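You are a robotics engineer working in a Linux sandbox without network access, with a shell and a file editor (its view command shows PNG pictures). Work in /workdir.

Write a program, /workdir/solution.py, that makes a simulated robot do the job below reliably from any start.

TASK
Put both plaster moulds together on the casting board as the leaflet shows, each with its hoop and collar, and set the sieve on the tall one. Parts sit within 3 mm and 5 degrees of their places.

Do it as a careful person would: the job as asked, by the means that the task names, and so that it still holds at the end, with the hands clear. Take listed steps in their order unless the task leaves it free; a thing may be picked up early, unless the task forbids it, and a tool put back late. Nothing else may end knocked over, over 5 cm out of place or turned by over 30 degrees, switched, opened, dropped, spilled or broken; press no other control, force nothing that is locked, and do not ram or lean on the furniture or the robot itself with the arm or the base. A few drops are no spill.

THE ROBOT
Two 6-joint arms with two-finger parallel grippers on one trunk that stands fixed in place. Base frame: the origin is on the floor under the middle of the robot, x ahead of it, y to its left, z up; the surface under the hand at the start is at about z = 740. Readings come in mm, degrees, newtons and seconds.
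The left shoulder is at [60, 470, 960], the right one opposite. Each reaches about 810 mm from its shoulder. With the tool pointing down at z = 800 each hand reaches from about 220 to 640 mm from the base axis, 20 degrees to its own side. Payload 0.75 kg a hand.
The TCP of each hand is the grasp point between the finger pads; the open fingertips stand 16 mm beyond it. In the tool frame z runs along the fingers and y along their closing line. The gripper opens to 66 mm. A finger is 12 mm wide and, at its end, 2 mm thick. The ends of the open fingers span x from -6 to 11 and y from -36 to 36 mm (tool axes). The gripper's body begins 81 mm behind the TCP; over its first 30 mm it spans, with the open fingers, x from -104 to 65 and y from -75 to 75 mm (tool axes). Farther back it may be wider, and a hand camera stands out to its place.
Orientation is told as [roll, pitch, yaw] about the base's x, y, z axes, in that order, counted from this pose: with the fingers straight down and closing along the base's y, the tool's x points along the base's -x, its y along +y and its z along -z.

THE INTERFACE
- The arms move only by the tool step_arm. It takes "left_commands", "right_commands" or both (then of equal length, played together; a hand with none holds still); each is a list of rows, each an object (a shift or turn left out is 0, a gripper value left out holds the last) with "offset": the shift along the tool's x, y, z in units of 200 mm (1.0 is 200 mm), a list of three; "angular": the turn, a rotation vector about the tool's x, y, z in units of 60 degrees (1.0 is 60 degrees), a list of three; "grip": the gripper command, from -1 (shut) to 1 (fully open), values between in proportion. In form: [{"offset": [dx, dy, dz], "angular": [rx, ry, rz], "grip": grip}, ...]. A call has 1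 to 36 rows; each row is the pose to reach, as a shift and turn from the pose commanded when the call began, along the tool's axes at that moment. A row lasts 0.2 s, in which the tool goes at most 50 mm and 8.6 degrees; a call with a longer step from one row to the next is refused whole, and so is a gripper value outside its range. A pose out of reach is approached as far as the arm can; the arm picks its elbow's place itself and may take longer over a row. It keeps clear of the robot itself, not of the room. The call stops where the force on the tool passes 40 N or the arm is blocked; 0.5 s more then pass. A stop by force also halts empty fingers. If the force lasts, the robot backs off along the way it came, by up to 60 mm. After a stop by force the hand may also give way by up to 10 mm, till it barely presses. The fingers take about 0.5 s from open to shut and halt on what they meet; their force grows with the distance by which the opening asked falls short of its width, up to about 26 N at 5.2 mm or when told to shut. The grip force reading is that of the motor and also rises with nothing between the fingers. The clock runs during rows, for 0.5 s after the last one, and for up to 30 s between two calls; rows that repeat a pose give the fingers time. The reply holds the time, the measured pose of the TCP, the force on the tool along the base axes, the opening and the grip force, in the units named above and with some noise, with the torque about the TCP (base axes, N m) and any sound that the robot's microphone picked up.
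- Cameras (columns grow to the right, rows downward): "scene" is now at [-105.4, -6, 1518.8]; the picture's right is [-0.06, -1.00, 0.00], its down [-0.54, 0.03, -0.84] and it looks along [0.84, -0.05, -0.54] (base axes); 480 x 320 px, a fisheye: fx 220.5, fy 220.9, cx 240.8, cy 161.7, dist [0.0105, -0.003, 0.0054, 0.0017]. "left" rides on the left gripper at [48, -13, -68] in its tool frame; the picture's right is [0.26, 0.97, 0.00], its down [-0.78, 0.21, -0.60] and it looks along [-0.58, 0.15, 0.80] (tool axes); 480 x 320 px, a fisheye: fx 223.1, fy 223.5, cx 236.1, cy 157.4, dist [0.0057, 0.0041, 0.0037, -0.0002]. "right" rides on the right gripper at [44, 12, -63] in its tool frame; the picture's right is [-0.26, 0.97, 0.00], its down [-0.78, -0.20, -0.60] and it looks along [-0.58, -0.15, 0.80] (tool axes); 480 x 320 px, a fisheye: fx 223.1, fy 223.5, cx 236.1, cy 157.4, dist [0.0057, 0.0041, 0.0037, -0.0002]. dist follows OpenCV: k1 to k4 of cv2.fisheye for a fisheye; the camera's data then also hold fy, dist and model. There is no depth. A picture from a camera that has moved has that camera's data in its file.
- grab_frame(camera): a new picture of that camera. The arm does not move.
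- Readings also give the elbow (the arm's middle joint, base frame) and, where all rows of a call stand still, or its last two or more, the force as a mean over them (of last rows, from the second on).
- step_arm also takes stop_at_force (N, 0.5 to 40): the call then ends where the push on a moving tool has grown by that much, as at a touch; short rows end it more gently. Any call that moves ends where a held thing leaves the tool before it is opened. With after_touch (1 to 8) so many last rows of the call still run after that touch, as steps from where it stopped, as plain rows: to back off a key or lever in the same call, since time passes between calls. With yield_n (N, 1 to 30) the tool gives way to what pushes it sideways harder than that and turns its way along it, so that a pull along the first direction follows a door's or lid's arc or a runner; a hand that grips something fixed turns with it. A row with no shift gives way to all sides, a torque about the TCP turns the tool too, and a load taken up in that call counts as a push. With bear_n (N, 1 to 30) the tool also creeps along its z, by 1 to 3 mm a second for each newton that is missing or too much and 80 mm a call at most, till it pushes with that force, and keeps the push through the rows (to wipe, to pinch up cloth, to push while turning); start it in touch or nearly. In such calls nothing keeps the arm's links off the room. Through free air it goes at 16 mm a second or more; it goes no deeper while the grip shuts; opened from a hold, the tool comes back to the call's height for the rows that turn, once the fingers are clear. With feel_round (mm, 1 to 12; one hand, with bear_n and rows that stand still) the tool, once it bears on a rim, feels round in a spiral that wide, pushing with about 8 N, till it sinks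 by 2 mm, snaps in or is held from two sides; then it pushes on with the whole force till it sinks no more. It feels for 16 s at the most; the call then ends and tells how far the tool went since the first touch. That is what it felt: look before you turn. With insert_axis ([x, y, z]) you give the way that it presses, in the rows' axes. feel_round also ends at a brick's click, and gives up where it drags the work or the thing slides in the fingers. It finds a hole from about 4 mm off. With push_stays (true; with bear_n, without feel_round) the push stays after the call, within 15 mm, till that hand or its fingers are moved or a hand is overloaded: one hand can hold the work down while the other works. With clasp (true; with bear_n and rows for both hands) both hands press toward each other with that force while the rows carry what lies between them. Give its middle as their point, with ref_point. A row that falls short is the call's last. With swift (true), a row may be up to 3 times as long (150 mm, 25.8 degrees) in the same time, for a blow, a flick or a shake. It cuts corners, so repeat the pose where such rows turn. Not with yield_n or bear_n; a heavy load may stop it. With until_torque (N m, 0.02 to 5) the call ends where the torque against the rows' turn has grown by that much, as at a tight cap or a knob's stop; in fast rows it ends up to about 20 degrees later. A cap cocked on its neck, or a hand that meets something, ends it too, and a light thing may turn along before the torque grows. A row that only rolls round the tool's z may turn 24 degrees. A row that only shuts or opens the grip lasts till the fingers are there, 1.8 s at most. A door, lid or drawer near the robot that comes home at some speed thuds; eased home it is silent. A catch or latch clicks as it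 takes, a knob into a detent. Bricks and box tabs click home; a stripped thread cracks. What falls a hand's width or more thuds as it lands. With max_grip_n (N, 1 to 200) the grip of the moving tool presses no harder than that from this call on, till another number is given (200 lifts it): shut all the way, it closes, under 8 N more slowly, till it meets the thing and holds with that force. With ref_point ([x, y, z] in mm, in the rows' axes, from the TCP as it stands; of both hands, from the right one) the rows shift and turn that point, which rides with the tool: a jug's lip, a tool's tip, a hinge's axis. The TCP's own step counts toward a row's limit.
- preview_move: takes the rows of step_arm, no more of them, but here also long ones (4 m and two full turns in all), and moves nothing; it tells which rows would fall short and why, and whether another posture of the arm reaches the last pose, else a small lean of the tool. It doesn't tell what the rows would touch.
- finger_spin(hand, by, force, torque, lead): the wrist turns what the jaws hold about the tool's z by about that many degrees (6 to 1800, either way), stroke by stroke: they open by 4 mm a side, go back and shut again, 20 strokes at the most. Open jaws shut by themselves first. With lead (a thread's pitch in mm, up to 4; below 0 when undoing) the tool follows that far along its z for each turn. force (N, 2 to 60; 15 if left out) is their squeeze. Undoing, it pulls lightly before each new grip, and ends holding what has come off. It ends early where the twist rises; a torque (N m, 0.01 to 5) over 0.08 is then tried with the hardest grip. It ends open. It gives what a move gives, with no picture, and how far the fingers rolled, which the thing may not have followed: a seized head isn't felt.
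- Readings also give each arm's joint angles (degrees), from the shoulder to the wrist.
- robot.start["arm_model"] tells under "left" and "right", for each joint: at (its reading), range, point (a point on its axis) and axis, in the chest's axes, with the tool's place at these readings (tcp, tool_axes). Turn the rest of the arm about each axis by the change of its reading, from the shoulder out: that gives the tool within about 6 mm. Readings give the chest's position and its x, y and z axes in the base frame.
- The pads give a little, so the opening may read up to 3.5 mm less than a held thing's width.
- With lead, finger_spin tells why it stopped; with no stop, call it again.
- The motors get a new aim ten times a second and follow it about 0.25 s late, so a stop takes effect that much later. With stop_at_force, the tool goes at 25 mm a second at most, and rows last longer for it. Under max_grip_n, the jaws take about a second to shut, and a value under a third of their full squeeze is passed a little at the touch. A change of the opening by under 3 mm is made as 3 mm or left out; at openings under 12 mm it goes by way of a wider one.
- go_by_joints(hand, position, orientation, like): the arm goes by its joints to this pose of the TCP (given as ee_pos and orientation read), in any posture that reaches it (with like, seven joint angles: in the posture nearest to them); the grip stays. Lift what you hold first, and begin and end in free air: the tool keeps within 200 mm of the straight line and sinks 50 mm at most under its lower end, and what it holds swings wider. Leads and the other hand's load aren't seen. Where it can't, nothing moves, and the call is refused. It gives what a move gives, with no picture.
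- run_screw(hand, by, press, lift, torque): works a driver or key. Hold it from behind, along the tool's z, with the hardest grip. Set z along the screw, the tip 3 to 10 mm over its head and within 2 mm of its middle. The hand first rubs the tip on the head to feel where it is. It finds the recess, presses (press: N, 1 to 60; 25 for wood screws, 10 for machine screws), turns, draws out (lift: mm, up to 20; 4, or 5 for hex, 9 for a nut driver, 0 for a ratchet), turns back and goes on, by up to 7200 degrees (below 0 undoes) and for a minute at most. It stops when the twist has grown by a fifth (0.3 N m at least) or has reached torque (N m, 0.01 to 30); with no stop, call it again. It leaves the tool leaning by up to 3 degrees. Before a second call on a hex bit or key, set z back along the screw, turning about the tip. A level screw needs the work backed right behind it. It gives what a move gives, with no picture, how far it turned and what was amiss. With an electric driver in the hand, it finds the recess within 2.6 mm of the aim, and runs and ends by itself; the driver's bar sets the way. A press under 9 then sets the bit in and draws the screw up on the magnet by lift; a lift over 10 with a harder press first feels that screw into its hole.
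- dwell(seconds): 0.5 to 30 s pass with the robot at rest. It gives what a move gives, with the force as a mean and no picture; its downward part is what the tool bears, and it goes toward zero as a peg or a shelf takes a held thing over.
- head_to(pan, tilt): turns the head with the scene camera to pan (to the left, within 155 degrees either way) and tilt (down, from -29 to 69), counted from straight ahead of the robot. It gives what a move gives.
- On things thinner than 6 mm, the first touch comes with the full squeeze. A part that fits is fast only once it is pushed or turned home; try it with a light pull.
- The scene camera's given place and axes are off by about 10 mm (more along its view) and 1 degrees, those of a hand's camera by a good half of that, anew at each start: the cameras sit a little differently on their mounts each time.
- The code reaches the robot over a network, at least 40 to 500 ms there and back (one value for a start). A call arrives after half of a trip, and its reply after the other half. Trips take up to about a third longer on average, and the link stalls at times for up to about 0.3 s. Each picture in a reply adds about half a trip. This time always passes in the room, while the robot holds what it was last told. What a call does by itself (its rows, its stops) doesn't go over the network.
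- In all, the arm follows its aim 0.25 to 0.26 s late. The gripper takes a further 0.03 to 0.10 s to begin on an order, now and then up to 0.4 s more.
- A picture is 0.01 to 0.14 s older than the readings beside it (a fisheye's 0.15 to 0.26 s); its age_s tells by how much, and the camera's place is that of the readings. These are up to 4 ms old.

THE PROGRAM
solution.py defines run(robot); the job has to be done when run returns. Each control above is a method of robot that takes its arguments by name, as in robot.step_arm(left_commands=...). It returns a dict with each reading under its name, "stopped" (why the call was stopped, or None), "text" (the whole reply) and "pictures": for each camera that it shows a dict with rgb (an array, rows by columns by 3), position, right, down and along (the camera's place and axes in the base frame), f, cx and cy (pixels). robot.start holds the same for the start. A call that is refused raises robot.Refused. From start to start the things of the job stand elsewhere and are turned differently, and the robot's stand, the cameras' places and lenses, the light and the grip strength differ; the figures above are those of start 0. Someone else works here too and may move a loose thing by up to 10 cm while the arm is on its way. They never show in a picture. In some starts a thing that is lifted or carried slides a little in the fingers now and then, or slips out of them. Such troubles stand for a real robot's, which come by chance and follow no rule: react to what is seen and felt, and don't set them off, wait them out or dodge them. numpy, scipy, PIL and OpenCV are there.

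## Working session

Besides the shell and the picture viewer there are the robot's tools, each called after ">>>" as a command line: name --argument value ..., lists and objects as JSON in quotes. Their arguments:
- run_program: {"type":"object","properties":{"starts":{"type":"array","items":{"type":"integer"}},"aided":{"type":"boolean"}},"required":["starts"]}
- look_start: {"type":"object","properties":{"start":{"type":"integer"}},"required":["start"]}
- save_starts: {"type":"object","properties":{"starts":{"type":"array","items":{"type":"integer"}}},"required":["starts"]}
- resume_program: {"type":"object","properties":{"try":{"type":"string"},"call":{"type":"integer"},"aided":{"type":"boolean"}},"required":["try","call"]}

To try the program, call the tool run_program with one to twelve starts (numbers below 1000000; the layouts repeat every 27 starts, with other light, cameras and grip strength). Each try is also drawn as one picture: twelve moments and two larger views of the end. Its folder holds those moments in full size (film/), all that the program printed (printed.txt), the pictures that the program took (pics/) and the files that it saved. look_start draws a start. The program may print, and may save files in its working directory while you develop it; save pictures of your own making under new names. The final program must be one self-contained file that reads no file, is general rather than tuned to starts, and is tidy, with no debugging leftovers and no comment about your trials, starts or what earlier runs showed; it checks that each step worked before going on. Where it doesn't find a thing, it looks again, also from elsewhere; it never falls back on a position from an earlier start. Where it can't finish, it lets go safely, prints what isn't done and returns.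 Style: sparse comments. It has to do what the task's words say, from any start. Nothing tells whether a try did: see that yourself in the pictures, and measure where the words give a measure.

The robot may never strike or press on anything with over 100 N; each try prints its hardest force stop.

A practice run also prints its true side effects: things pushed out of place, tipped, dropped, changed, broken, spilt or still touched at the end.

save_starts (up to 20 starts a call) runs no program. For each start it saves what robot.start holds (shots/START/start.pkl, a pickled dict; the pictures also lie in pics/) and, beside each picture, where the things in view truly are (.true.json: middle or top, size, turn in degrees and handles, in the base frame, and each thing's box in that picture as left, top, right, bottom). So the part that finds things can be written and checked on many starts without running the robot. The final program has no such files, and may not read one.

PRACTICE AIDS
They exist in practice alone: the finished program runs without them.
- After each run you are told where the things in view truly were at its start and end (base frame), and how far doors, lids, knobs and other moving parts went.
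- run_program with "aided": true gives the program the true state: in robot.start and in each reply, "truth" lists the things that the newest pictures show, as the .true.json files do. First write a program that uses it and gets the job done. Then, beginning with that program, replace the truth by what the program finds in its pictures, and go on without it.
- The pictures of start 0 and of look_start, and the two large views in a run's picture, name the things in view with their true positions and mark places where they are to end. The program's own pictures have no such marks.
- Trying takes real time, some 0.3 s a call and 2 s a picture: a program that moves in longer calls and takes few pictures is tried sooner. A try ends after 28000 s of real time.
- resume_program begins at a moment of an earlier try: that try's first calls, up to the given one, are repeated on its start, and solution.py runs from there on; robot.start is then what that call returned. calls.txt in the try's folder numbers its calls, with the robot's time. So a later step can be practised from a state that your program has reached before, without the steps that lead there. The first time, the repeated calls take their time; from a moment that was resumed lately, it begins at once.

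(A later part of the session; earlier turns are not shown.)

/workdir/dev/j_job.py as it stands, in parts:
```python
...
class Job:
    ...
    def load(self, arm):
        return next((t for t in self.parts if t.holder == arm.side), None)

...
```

View /workdir/tmp/a.png

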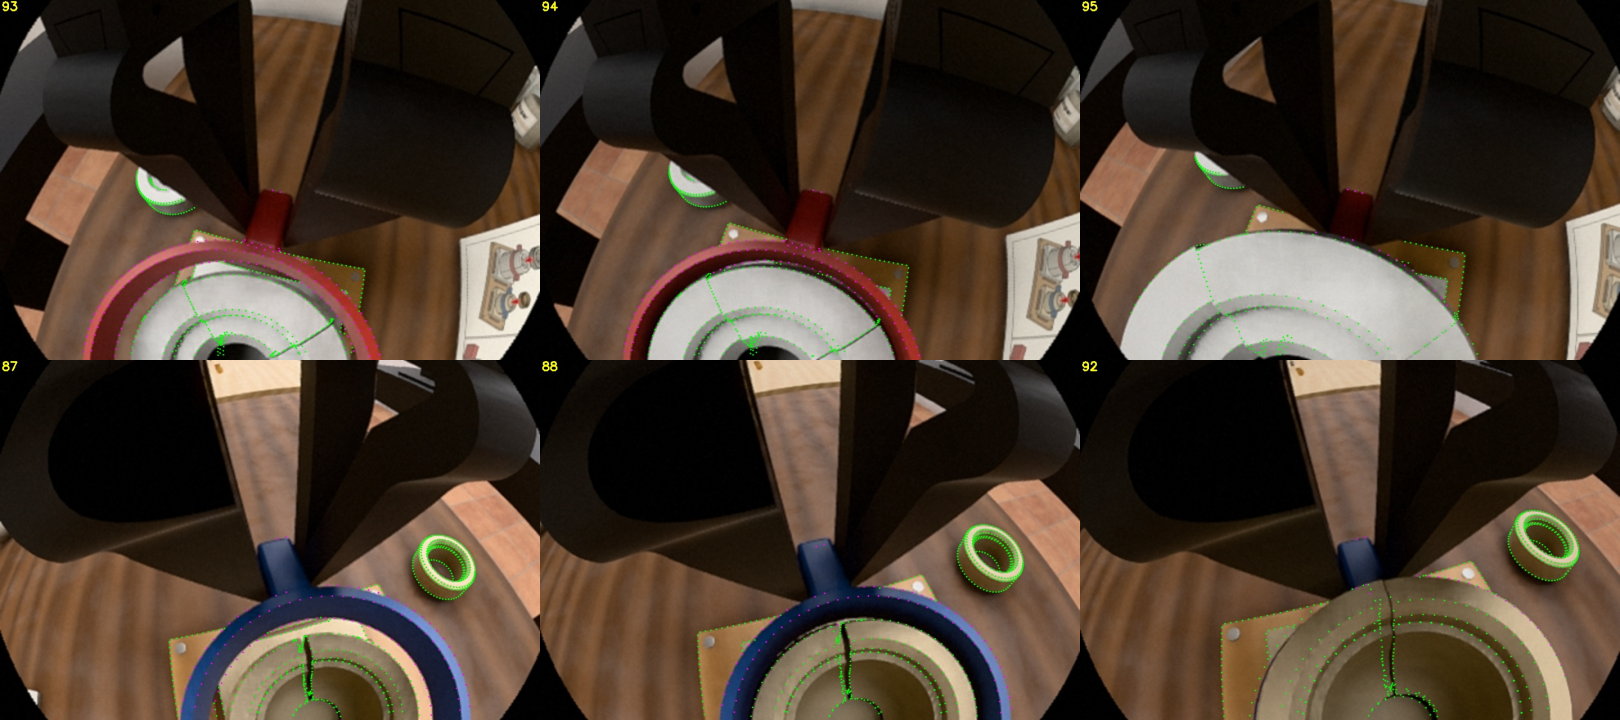

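```bash
cd /workdir/dev
python3 - <<'E'
from z_dev import *
for run,a,b in (('023_start37',268,275),('023_start38',438,445)):
    D=pickle.load(open(f'../runs/{run}/log.pkl','rb'))
    for i,(n,kw,r) in list(enumerate(D['log']))[a:b]:
        if n!='grab_frame': print(i+1,n,len(kw.get('left_commands',[])),r['time'],r['left_ee_pos'],r['left_grip_width'],r['left_finger_force'])
    print([(t['centre'],t['yaw'],t['tilt'],t['foot_top_z']) for t in D['log'][-1][2].get('truth',[]) or [l[2]['truth'] for l in D['log'] if l[2].get('truth')][-1] if 'quarter' in t['name'] and t['tilt']>5])
    S={(tuple(t['centre']),t['yaw'],t['tilt'],tuple(t['foot_top_z'])) for l in D['log'] for t in l[2].get('truth') or [] if 'quarter' in t['name'] and t['tilt']>30}; print(S)
    ims=[l[2]['pictures'] for l in D['log'][b:] if l[0]=='grab_frame'][:9]
    cv2.imwrite(f'../tmp/{run}.png',np.hstack([list(p.values())[0]['rgb'][::-1,::-1,::-1] for p in (ims[1],ims[4],ims[2])]))
cv2.imwrite('../tmp/a.png',np.vstack([cv2.imread(f'../tmp/023_start{n}.png') for n in (37,38)]))
E
```

```text
269 step_arm 10 517.8 [371.0, 83.1, 833.8] 26.8 24.2
270 step_arm 7 519.8 [371.4, 83.4, 849.2] 26.8 23.9
271 dwell 0 521.3 [371.7, 83.1, 851.8] 26.8 24.2
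273 step_arm 9 524.4 [339.6, 82.6, 863.1] 0.0 19.8
274 step_arm 14 527.8 [359.4, 102.8, 980.8] 0.0 19.8
275 step_arm 34 535.3 [276.5, 470.2, 1004.9] 0.0 19.5
[([323.0, 131.0, 757.0], -117.0, 90, [740.0, 774.0])]
{((323.0, 131.0, 757.0), -117.0, 90, (740.0, 774.0))}
439 step_arm 10 861.6 [424.1, 123.3, 831.0] 26.5 32.3
440 step_arm 7 863.7 [423.3, 123.8, 845.8] 26.3 31.7
441 dwell 0 865.3 [423.9, 123.3, 846.8] 26.3 32.0
443 step_arm 9 868.7 [389.9, 122.9, 857.8] 0.0 25.3
444 step_arm 14 872.1 [401.5, 159.1, 971.0] 0.0 24.9
445 step_arm 24 877.5 [276.2, 470.0, 1004.8] 0.0 25.2
[([335.0, 98.0, 757.0], -74.0, 90, [740.0, 774.0]), ([420.0, 73.0, 760.0], 1.0, 90, [733.0, 788.0])]
{((501.0, 87.0, 835.0), -93.0, 33, (773.0, 897.0)), ((335.0, 98.0, 757.0), -74.0, 90, (740.0, 774.0)), ((342.0, 95.0, 757.0), -79.0, 90, (740.0, 774.0)), ((451.0, 254.0, 864.0), -68.0, 43, (802.0, 926.0)), ((420.0, 73.0, 760.0), 1.0, 90, (733.0, 788.0)), ((502.0, 89.0, 835.0), -94.0, 31, (773.0, 897.0)), ((499.0, 82.0, 834.0), -90.0, 38, (772.0, 897.0)), ((500.0, 77.0, 833.0), -85.0, 42, (772.0, 895.0)), ((499.0, 77.0, 833.0), -85.0, 43, (771.0, 895.0))}
```

View /workdir/tmp/a.png

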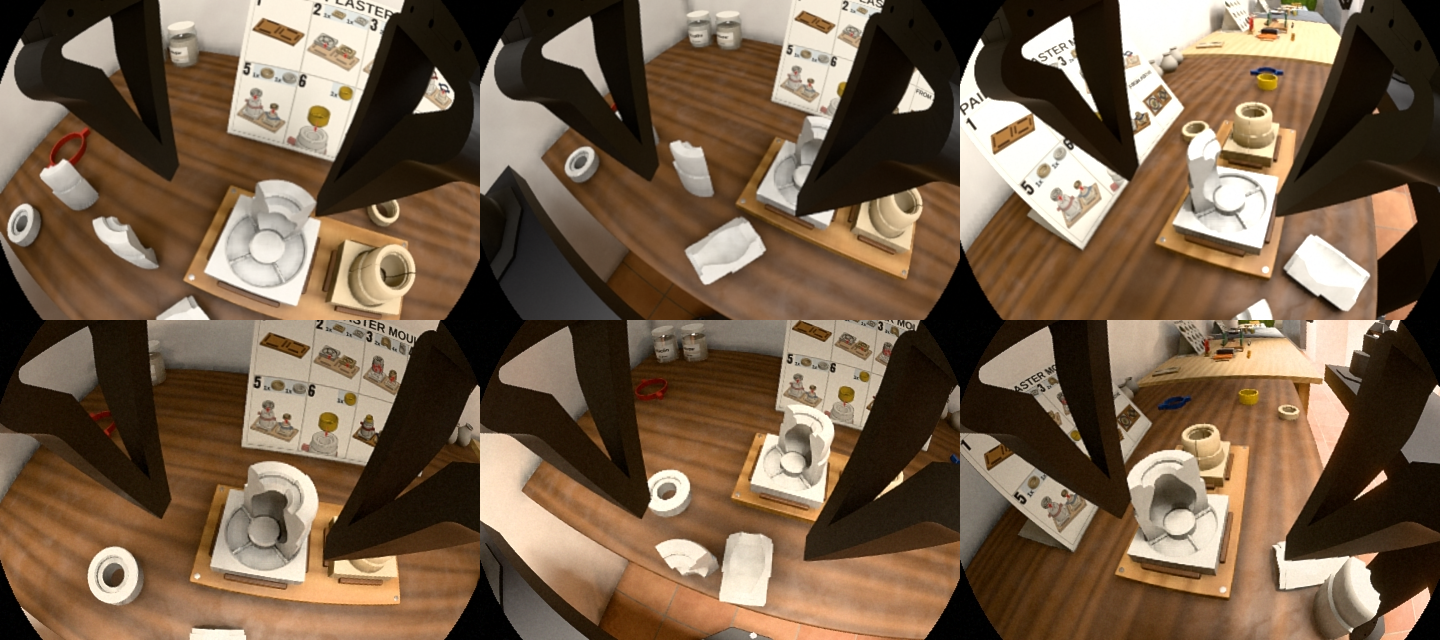

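```bash
cd /workdir/dev; wc -l *.py | tail -70
```

```text
   113 a_geom.py
    44 arm0.py
   100 b_shape.py
    79 b_shape_old.py
   151 ba_off.py
    64 base0.py
    10 build.py
    62 c_par.py
   106 d_view.py
   186 e_world.py
    20 ex1.py
    39 ex2.py
    16 ex3.py
    28 ex4.py
    27 ex5.py
    17 ex6.py
    21 ex7.py
    21 ex8.py
    23 ex9.py
   116 f_find.py
    48 fitshape.py
   187 g_plan.py
   104 h_moves.py
   186 i_arm.py
   280 j_job.py
    23 kin0.py
    14 mkpar.py
    47 off.py
    66 off2.py
    51 parts_par.py
    12 plot.py
    44 shapes0.py
    13 sheet.py
     9 show.py
    19 summ.py
    13 t1.py
    10 t10.py
     7 t11.py
    61 t12.py
     6 t13.py
    30 t14.py
    14 t15.py
     9 t16.py
    17 t17.py
     6 t18.py
    11 t19.py
    23 t2.py
     4 t20.py
    38 t21.py
    15 t22.py
    10 t23.py
     6 t24.py
    18 t25.py
    12 t26.py
    21 t27.py
    17 t28.py
    30 t3.py
    15 t4.py
    13 t5.py
    15 t6.py
     7 t7.py
    19 t8.py
    10 t9.py
    27 truecam.py
   204 vis0.py
    70 z_dev.py
  3104 total
```

```bash
cd /workdir/dev; cat a_geom.py b_shape.py c_par.py build.py
```

```text
import time

import cv2
import numpy as np
from scipy.spatial.transform import Rotation

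TABLE = 740.0
SIDES = ('left', 'right')


# ---------------------------------------------------------------- geometry

def unit(v):
    return v / np.maximum(np.linalg.norm(v, axis=-1, keepdims=True), 1e-9)


def pose(R=None, p=(0, 0, 0)):
    T = np.eye(4)
    if R is not None:
        T[:3, :3] = R
    T[:3, 3] = p
    return T


def shift(x, y, z):
    return pose(None, (x, y, z))


def turn(axis, deg):
    i, j = {'x': (1, 2), 'y': (2, 0), 'z': (0, 1)}[axis]
    c, s = np.cos(np.radians(deg)), np.sin(np.radians(deg))
    T = np.eye(4)
    T[i, i], T[i, j], T[j, i], T[j, j] = c, -s, s, c
    return T


def planar(x, y, z, yaw):
    return shift(x, y, z) @ turn('z', yaw)


def inv(T):
    return pose(T[:3, :3].T, -T[:3, :3].T @ T[:3, 3])


def apply(T, P):
    return np.asarray(P) @ T[:3, :3].T + T[:3, 3]


def twist(x):
    return pose(cv2.Rodrigues(np.radians(np.array(x[3:6], float)))[0], x[:3])


def untwist(T):
    return np.r_[T[:3, 3], Rotation.from_matrix(T[:3, :3]).as_rotvec(degrees=True)]


def adjoint(T):
    """Takes a small twist in T's axes (mm, degrees) to the base's (mm, radians)."""
    R, A = T[:3, :3], np.zeros((6, 6))
    A[:3, :3] = R
    A[3:, 3:] = np.radians(R)
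    A[:3, 3:] = np.cross(T[:3, 3], A[3:, 3:].T).T
    return A


def yaw_of(T):
    return np.degrees(np.arctan2(T[1, 0] - T[0, 1], T[0, 0] + T[1, 1]))


def tilt_of(T):
    return np.degrees(np.arccos(np.clip(T[2, 2], -1, 1)))


def wrap(angle, period=360):
    return (angle + period / 2) % period - period / 2


# -------------------------------------------------------------- kinematics

SHOULDER = {'left': np.array([60.0, 470, 960]), 'right': np.array([60.0, -470, 960])}
UPPER, FORE, HAND = 305.8, 300.0, 199.7
DOWN = turn('y', 180)


def joint_frames(side, q):
    frames, T = [], shift(*SHOULDER[side])
    for axis, angle, length in zip('zyyzyz', q, (0, 0, UPPER, FORE, 0, 0)):
        T = T @ shift(0, 0, length) @ turn(axis, angle)
        frames.append(T)
    return frames


def forward(side, q):
    return joint_frames(side, q)[-1] @ shift(0, 0, HAND)


def inverse(side, T):
    """Elbow-up joint angles; NaN where the wrist can't get there."""
    w = T[:3, 3] - T[:3, 2] * HAND - SHOULDER[side]
    d = np.linalg.norm(w)
    if not 50 < d < UPPER + FORE:
        return np.full(6, np.nan)
    base = np.degrees(np.arctan2(w[1], w[0]))
    lift = np.degrees(np.arccos(w[2] / d) - np.arccos((UPPER**2 + d * d - FORE**2) / (2 * UPPER * d)))
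    bend = 180 - np.degrees(np.arccos((UPPER**2 + FORE**2 - d * d) / (2 * UPPER * FORE)))
    M = (turn('z', base) @ turn('y', lift + bend)).T @ T
    wrist = np.degrees([np.arctan2(M[1, 2], M[0, 2]), np.arccos(np.clip(M[2, 2], -1, 1)), np.arctan2(M[2, 1], -M[2, 0])])
    return np.r_[base, lift, bend, wrist]


def read_pose(reply, side):
    R = Rotation.from_euler('xyz', reply[side + '_orientation'], degrees=True).as_matrix()
    return pose(R @ DOWN[:3, :3], reply[side + '_ee_pos'])
from a_geom import *


# ------------------------------------------------------------------ shapes

def along(a, b, pitch):
    n = max(int(np.linalg.norm(np.subtract(b, a)) / pitch + .5), 1)
    return a + (np.arange(n)[:, None] + .5) / n * np.subtract(b, a)


def meet(a, b):
    """Signed distance from what two solids that cross at right angles have in common."""
    return np.where((a > 0) & (b > 0), np.sqrt(a * a + b * b), np.maximum(a, b))


class Shape:
    """A profile (r, z, and 0 where the corner shows no edge) turned through +-span about z, with
    boxes (two corners and a fillet), which a bore may pass through, and further lines."""

    def __init__(self, profile=(), span=180, boxes=(), bore=0, lines=(), pitch=3.0, throat=0):
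        self.profile = np.array([(*p, 1)[:3] for p in profile], float).reshape(-1, 3)
        self.boxes = np.array(boxes, float).reshape(-1, 7)
        self.span, self.bore, self.pitch = np.radians(span), bore, pitch
        corners, lines, sharp, rounded, walls = self.profile[:, :2], list(lines), [], [], []
        for r, z in corners[self.profile[:, 2] > 0]:
            for a in along([-self.span], [self.span], pitch / r)[:, 0]:
                sharp.append([r * np.cos(a), r * np.sin(a), z, -np.sin(a), np.cos(a), 0])
        for a in (-self.span, self.span) if span < 180 else ():
            cut = np.c_[np.outer(corners[:, 0], [np.cos(a), np.sin(a)]), corners[:, 1]]
            lines += zip(np.roll(cut, 1, 0), cut)
        for a, b in lines:
            sharp += [[*p, *unit(np.subtract(b, a))] for p in along(a, b, pitch)]
        for box in self.boxes:
            middle, half = (box[:3] + box[3:6]) / 2, (box[3:6] - box[:3]) / 2 - box[6]
            for i, j, k in np.ndindex(2, 2, 3):
                way, one, two = np.roll(np.eye(3), k, 0) * [[1], [2 * i - 1], [2 * j - 1]]
                ends = middle + half * (one + two + [-way, way])
                rounded += [[*p, *way, *one, *two, box[6]] for p in along(*ends, pitch)]
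        for a, b in zip(np.roll(corners, 1, 0), corners):
            if b[1] > a[1] and not (bore and a[0] > .7 * bore):
                walls += [[*p, *(b - a)] for p in along(a, b, pitch)]
        self.sharp, self.rounded, self.walls = (np.reshape(a, (-1, n)) for a, n in ((sharp, 6), (rounded, 13), (walls, 4)))
        self.points = np.vstack([self.sharp[:, :3], self.rounded[:, :3]])
        self.low, self.high = self.points.min(0), self.points.max(0)
        self.middle = (self.low + self.high) / 2
        self.radius = np.linalg.norm(self.points - self.middle, axis=1).max() + 2
        section = np.zeros((720, 480), np.uint8)
        if len(corners):
            cv2.fillPoly(section, [np.round((corners + [0, 40]) * 64).astype(np.int32)], 1, shift=4)
        section[:, :throat * 4] = 0
        outside, inside = (cv2.distanceTransform(mask, cv2.DIST_L2, 5) / 4 for mask in (1 - section, section))
        self.section = np.minimum(outside - inside, 999)
        grid = np.random.default_rng(0).uniform(self.low - 9, self.high + 9, (60000, 3))
        depth = self.distance(grid)
        self.solid, self.shell = grid[depth < -.7], grid[(depth > 5) & (depth < 9)]

    def edges(self, eye):
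        """Edge points, their directions, and which of them show as edges from eye."""
        P, D, shown = [self.sharp[:, :3]], [self.sharp[:, 3:]], [np.ones(len(self.sharp), bool)]
        core, way, one, two, fillet = np.split(self.rounded, [3, 6, 9, 12], 1)
        a, b = (((eye - core) * face).sum(1, keepdims=True) for face in (one, two))
        P.append(core + fillet * unit(np.where(a * b < 0, abs(b) * one + abs(a) * two, one + two)))
        D.append(way)
        shown.append(((a * b < 0) | (a > 0) & (fillet < 1.5))[:, 0])
        r, z, dr, dz = self.walls.T
        c = (dz * r + dr * (eye[2] - z)) / (dz * np.hypot(eye[0], eye[1]) + 1e-9)
        for sign in (-1, 1):
            a = wrap(np.arctan2(eye[1], eye[0]) + sign * np.arccos(np.clip(c, -1, 1)), 2 * np.pi)
            P.append(np.c_[r * np.cos(a), r * np.sin(a), z])
            D.append(unit(np.c_[dr * np.cos(a), dr * np.sin(a), dz]))
            shown.append((abs(c) < 1) & (abs(a) <= self.span))
        return np.vstack(P), np.vstack(D), np.concatenate(shown)

    def distance(self, X):
        """Signed distance of points from the surface."""
        x, y, z = X[..., 0], X[..., 1], X[..., 2]
        r, nearest = np.sqrt(x * x + y * y), np.inf
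        for box in self.boxes.astype(X.dtype):
            a, b, c = (abs(X[..., i] - (box[i] + box[i + 3]) / 2) - (box[i + 3] - box[i]) / 2 + box[6] for i in range(3))
            nearest = np.minimum(nearest, meet(meet(a, b), c) - box[6])
        if self.bore:
            nearest = meet(nearest, self.bore - r)
        if len(self.profile):
            beyond = np.full(r.shape, -np.inf)
            if self.span < 3:
                beyond = abs(y) * np.cos(self.span) - x * np.sin(self.span)
                r = np.where(beyond > 0, np.maximum(x * np.cos(self.span) + abs(y) * np.sin(self.span), 0), r)
            turned = self.section[np.clip(z * 4 + 160.5, 0, 719).astype(int), np.clip(r * 4 + .5, 0, 479).astype(int)]
            nearest = np.minimum(nearest, meet(turned + np.maximum(r - 120, 0), beyond))
        return nearest

    def hides(self, P, eye):
        """Which of the points lie behind this shape as seen from eye (both in its own axes)."""
        ray, length = unit(eye - P), np.linalg.norm(eye - P, axis=1)
        ends = (np.stack([self.low - 2, self.high + 2])[:, None] - P) / np.where(abs(ray) < 1e-6, 1e-6, ray)
        enter, leave = np.maximum(ends.min(0).max(1), .9), np.minimum(ends.max(0).min(1), length)
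        hidden, k = np.zeros(len(P), bool), np.flatnonzero(enter < leave)
        t = enter[k, None] + (leave - enter)[k, None] * np.linspace(0, 1, 30) ** 1.5
        hidden[k] = (self.distance((P[k, None] + ray[k, None] * t[..., None]).astype(np.float32)) < -.45).any(1)
        return hidden
from b_shape import *
import json,os
def foot(p, ribs):
    a, b, H, zs, zf, rb, cb, hb, rr, cr, hr = [p[k] for k in 'a b H zs zf rb cb hb rr cr hr'.split()]
    prof = [(0, 0, 0), (rr+cr+.6, 0, 0), (rr+cr+.6, zs, 0), (rr+cr, zs), (rr, zs-hr), (rr, zf), (rb, zf), (rb, H-hb), (rb-cb, H), (0, H, 0)]
    L = [apply(turn('z',an),[(rb+3, y, z),(rr-2, y, z)]) for an in ribs for y, z in ((-p['rw'], zf), (p['rw'], zf))]
    return Shape(prof, boxes=[(-a, -b, p['z0'], a, b, zs,0)], bore=rr+cr, lines=L)
def quarter(p):
    prof = [(p['rb'], p['z0']), (p['R'], p['z0']), (p['R'], p['zs']), (p['r'], p['zs']), (p['r'], p['zc'], 0), (p['rt'], p['H']), (p['rc']+p['cc'], p['H']), (p['rc'], p['H']-p['hc']), (p['rc'], p['zb']), (p['rn'], p['zb']), (p['rm'], p['zn'],0),(p['rm2'],80,0)]
    prof += [(p['r%d' % i], z, 0) for i, z in enumerate((72, 62, 53, 43, 34, 26))] + [(p['rb'], p['zk'])]
    return Shape(prof, span=45, pitch=2.5, throat=19)
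def half(p):
    prof = [(p['rb'], p['z0']), (p['R'], p['z0']), (p['R'], p['zs']), (p['r'], p['zs']), (p['r'], p['zc'], 0), (p['rt'], p['H']), (p['rc']+p['cc'], p['H']), (p['rc'], p['H']-p['hc']), (p['rc'], p['zb']), (p['rn'], p['zb'])]
    prof += [(p['r%d' % i], z, 0) for i, z in enumerate((45, 36, 29, 24))] + [(p['rk'], p['zk']),(p['rb'], p['zk'])]
    return Shape(prof, span=90, pitch=2.5)
def hoop(p):
    prof = [(p['ri'], 0), (p['ro'], 0), (p['ro'], p['H']), (p['ri'], p['H'])]
    return Shape(prof, boxes=[(p['ro']-1, -p['w'], p['z0'], p['L'], p['w'], p['z1'],p['f']), (-p['L'], -p['w'], p['z0'], 1-p['ro'], p['w'], p['z1'],p['f'])])
def collar(p):
    prof = [(p['ri'], 0), (p['rs'], 0), (p['rs'], p['zs'], 0), (p['R'], p['zs']), (p['R'], p['H']-p['hR']), (p['R']-p['cR'], p['H']), (p['rc']+p['cc'], p['H']), (p['rc'], p['H']-p['hc']), (p['rc'], p['zb']), (p['rj'], p['zb'])]
    return Shape(prof)
def sieve(p):
    prof = [(0, 0, 0), (p['rs'], 0), (p['rs'], p['zs'], 0), (p['R'], p['zs']), (p['R'], p['H']), (p['ri'], p['H']), (p['ri'], p['zb']), (p['rm'], p['zb']), (p['rm'], p['zm'],0), (0, p['zm'], 0)]
    return Shape(prof)
def board(p):
    B=[(-p['a'],-p['b'],0,p['a'],p['b'],p['H'],p['f'])]; w=p['w']
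    for c,dx,dy,lx,ly in ((p['yv'],p['v'],p['v'],p['lv'],p['lv']),(p['ye'],p['ex'],p['ey'],p['lx'],p['ly'])):
        for s in (-1,1):
            B+=[(s*dx-w,c-ly,p['z0'],s*dx+w,c+ly,p['z1'],p['g']),(-lx,c+s*dy-w,p['z0'],lx,c+s*dy+w,p['z1'],p['g'])]
    return Shape(boxes=B,pitch=4)
def fingers(p):
    L=[]
    for s in (-1,1):
        a=np.array([p['x0'],s*p['y0'],p['z']]); b=np.array([p['x1'],s*p['y1'],p['z']])
        L+=[(a,b),(a,(p['x2'],s*p['y2'],-30)),(b,(p['x3'],s*p['y3'],-20))]
    return Shape(lines=L,boxes=[(-1,-1,-200,1,1,-199,0)],pitch=1.5)
PAR = json.load(open('/workdir/dev/par2.json'))
PAR['board']=dict(a=80,b=155,H=15,f=1,w=4,z0=14,z1=21,g=2,yv=71,ye=-81,v=64.5,lv=41.5,ex=48.5,ey=57.5,lx=30,ly=36.4)
PAR['quarter']['rm2']=15.5; PAR['half']['rk']=11
for k in ('rhoop','bhoop'): PAR[k].update(f=1.,w=6,z1=15.5)
PAR['vcollar'].update(H=30,hR=2,cR=2,rc=23.4,cc=2.1,hc=3,zb=23,rs=24.8)
PAR['fingers']=dict(x0=-3.5,y0=33.3,x1=6.5,y1=35,z=15.5,x2=-20,y2=36,x3=14.5,y3=51)
if os.path.exists('/workdir/dev/par3.json'):
    for k,v in json.load(open('/workdir/dev/par3.json')).items(): PAR[k].update({a:b for a,b in v.items() if a in PAR[k]})
BUILD = dict(board=board,fingers=fingers,vfoot=lambda p: foot(p, (45, 135, 225, 315)), efoot=lambda p: foot(p, (0, 180)), quarter=quarter, half=half, rhoop=hoop, bhoop=hoop, vcollar=collar, ecollar=collar, sieve=sieve)
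SHAPES={k:BUILD[k](PAR[k]) for k in PAR}
KIND = {'vase mould foot': 'vfoot', 'vase mould quarter': 'quarter', 'red hoop': 'rhoop', 'vase mould collar': 'vcollar', 'yellow slip sieve': 'sieve', 'egg cup mould foot': 'efoot', 'egg cup mould half': 'half', 'blue hoop': 'bhoop', 'egg cup mould collar': 'ecollar'}
def true_pose(t):
    k = KIND[t['name']]; c = t['centre']; z = t['foot_top_z'][0]
    if k == 'quarter': return planar(c[0], c[1], z, t['yaw']-90) @ planar(-29.7, 0, 0, 0)
    if k == 'half': return planar(c[0], c[1], z, t['yaw']-90) @ planar(-18, 0, 0, 0)
    return planar(c[0], c[1], z, t['yaw'])

# z, then the x and y (from the pad) that a finger spans there
FINGER = np.array([(16, -4.5, 7, 0, 2), (0, -9.5, 10, 1, 9.5), (-20, -16.5, 14.5, 2, 18), (-40, -24, 20, 3, 25),
                   (-55, -28, 30, 4, 28), (-75, -22, 22, 4, 28)])


def finger_ring(z, width, sign):
    x0, x1, y0, y1 = (np.interp(-z, -FINGER[:, 0], column) for column in FINGER.T[1:])
    corners = np.array([(x, sign * (width / 2 + y), z) for x, y in ((x0, y0), (x1, y0), (x1, y1), (x0, y1))])
    return np.vstack([np.linspace(a, b, 4, endpoint=False) for a, b in zip(corners, np.roll(corners, 1, 0))])
import sys,re,json
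mods='a_geom b_shape c_par d_view e_world f_find g_plan h_moves i_arm j_job'.split()+([] if 'final' in sys.argv else ['z_dev'])
out=''
for m in mods:
    s=open(f'/workdir/dev/{m}.py').read(); s=re.sub(r'^from [a-z]_\w+ import \*\n','',s,flags=re.M)
    if m=='c_par':
        import c_par
        s=s[:s.index('PAR = json')]+'PAR = '+repr(c_par.PAR)+'\n'+s[s.index('BUILD = '):]
    out+=s
open('/workdir/solution.py','w').write(out)
```

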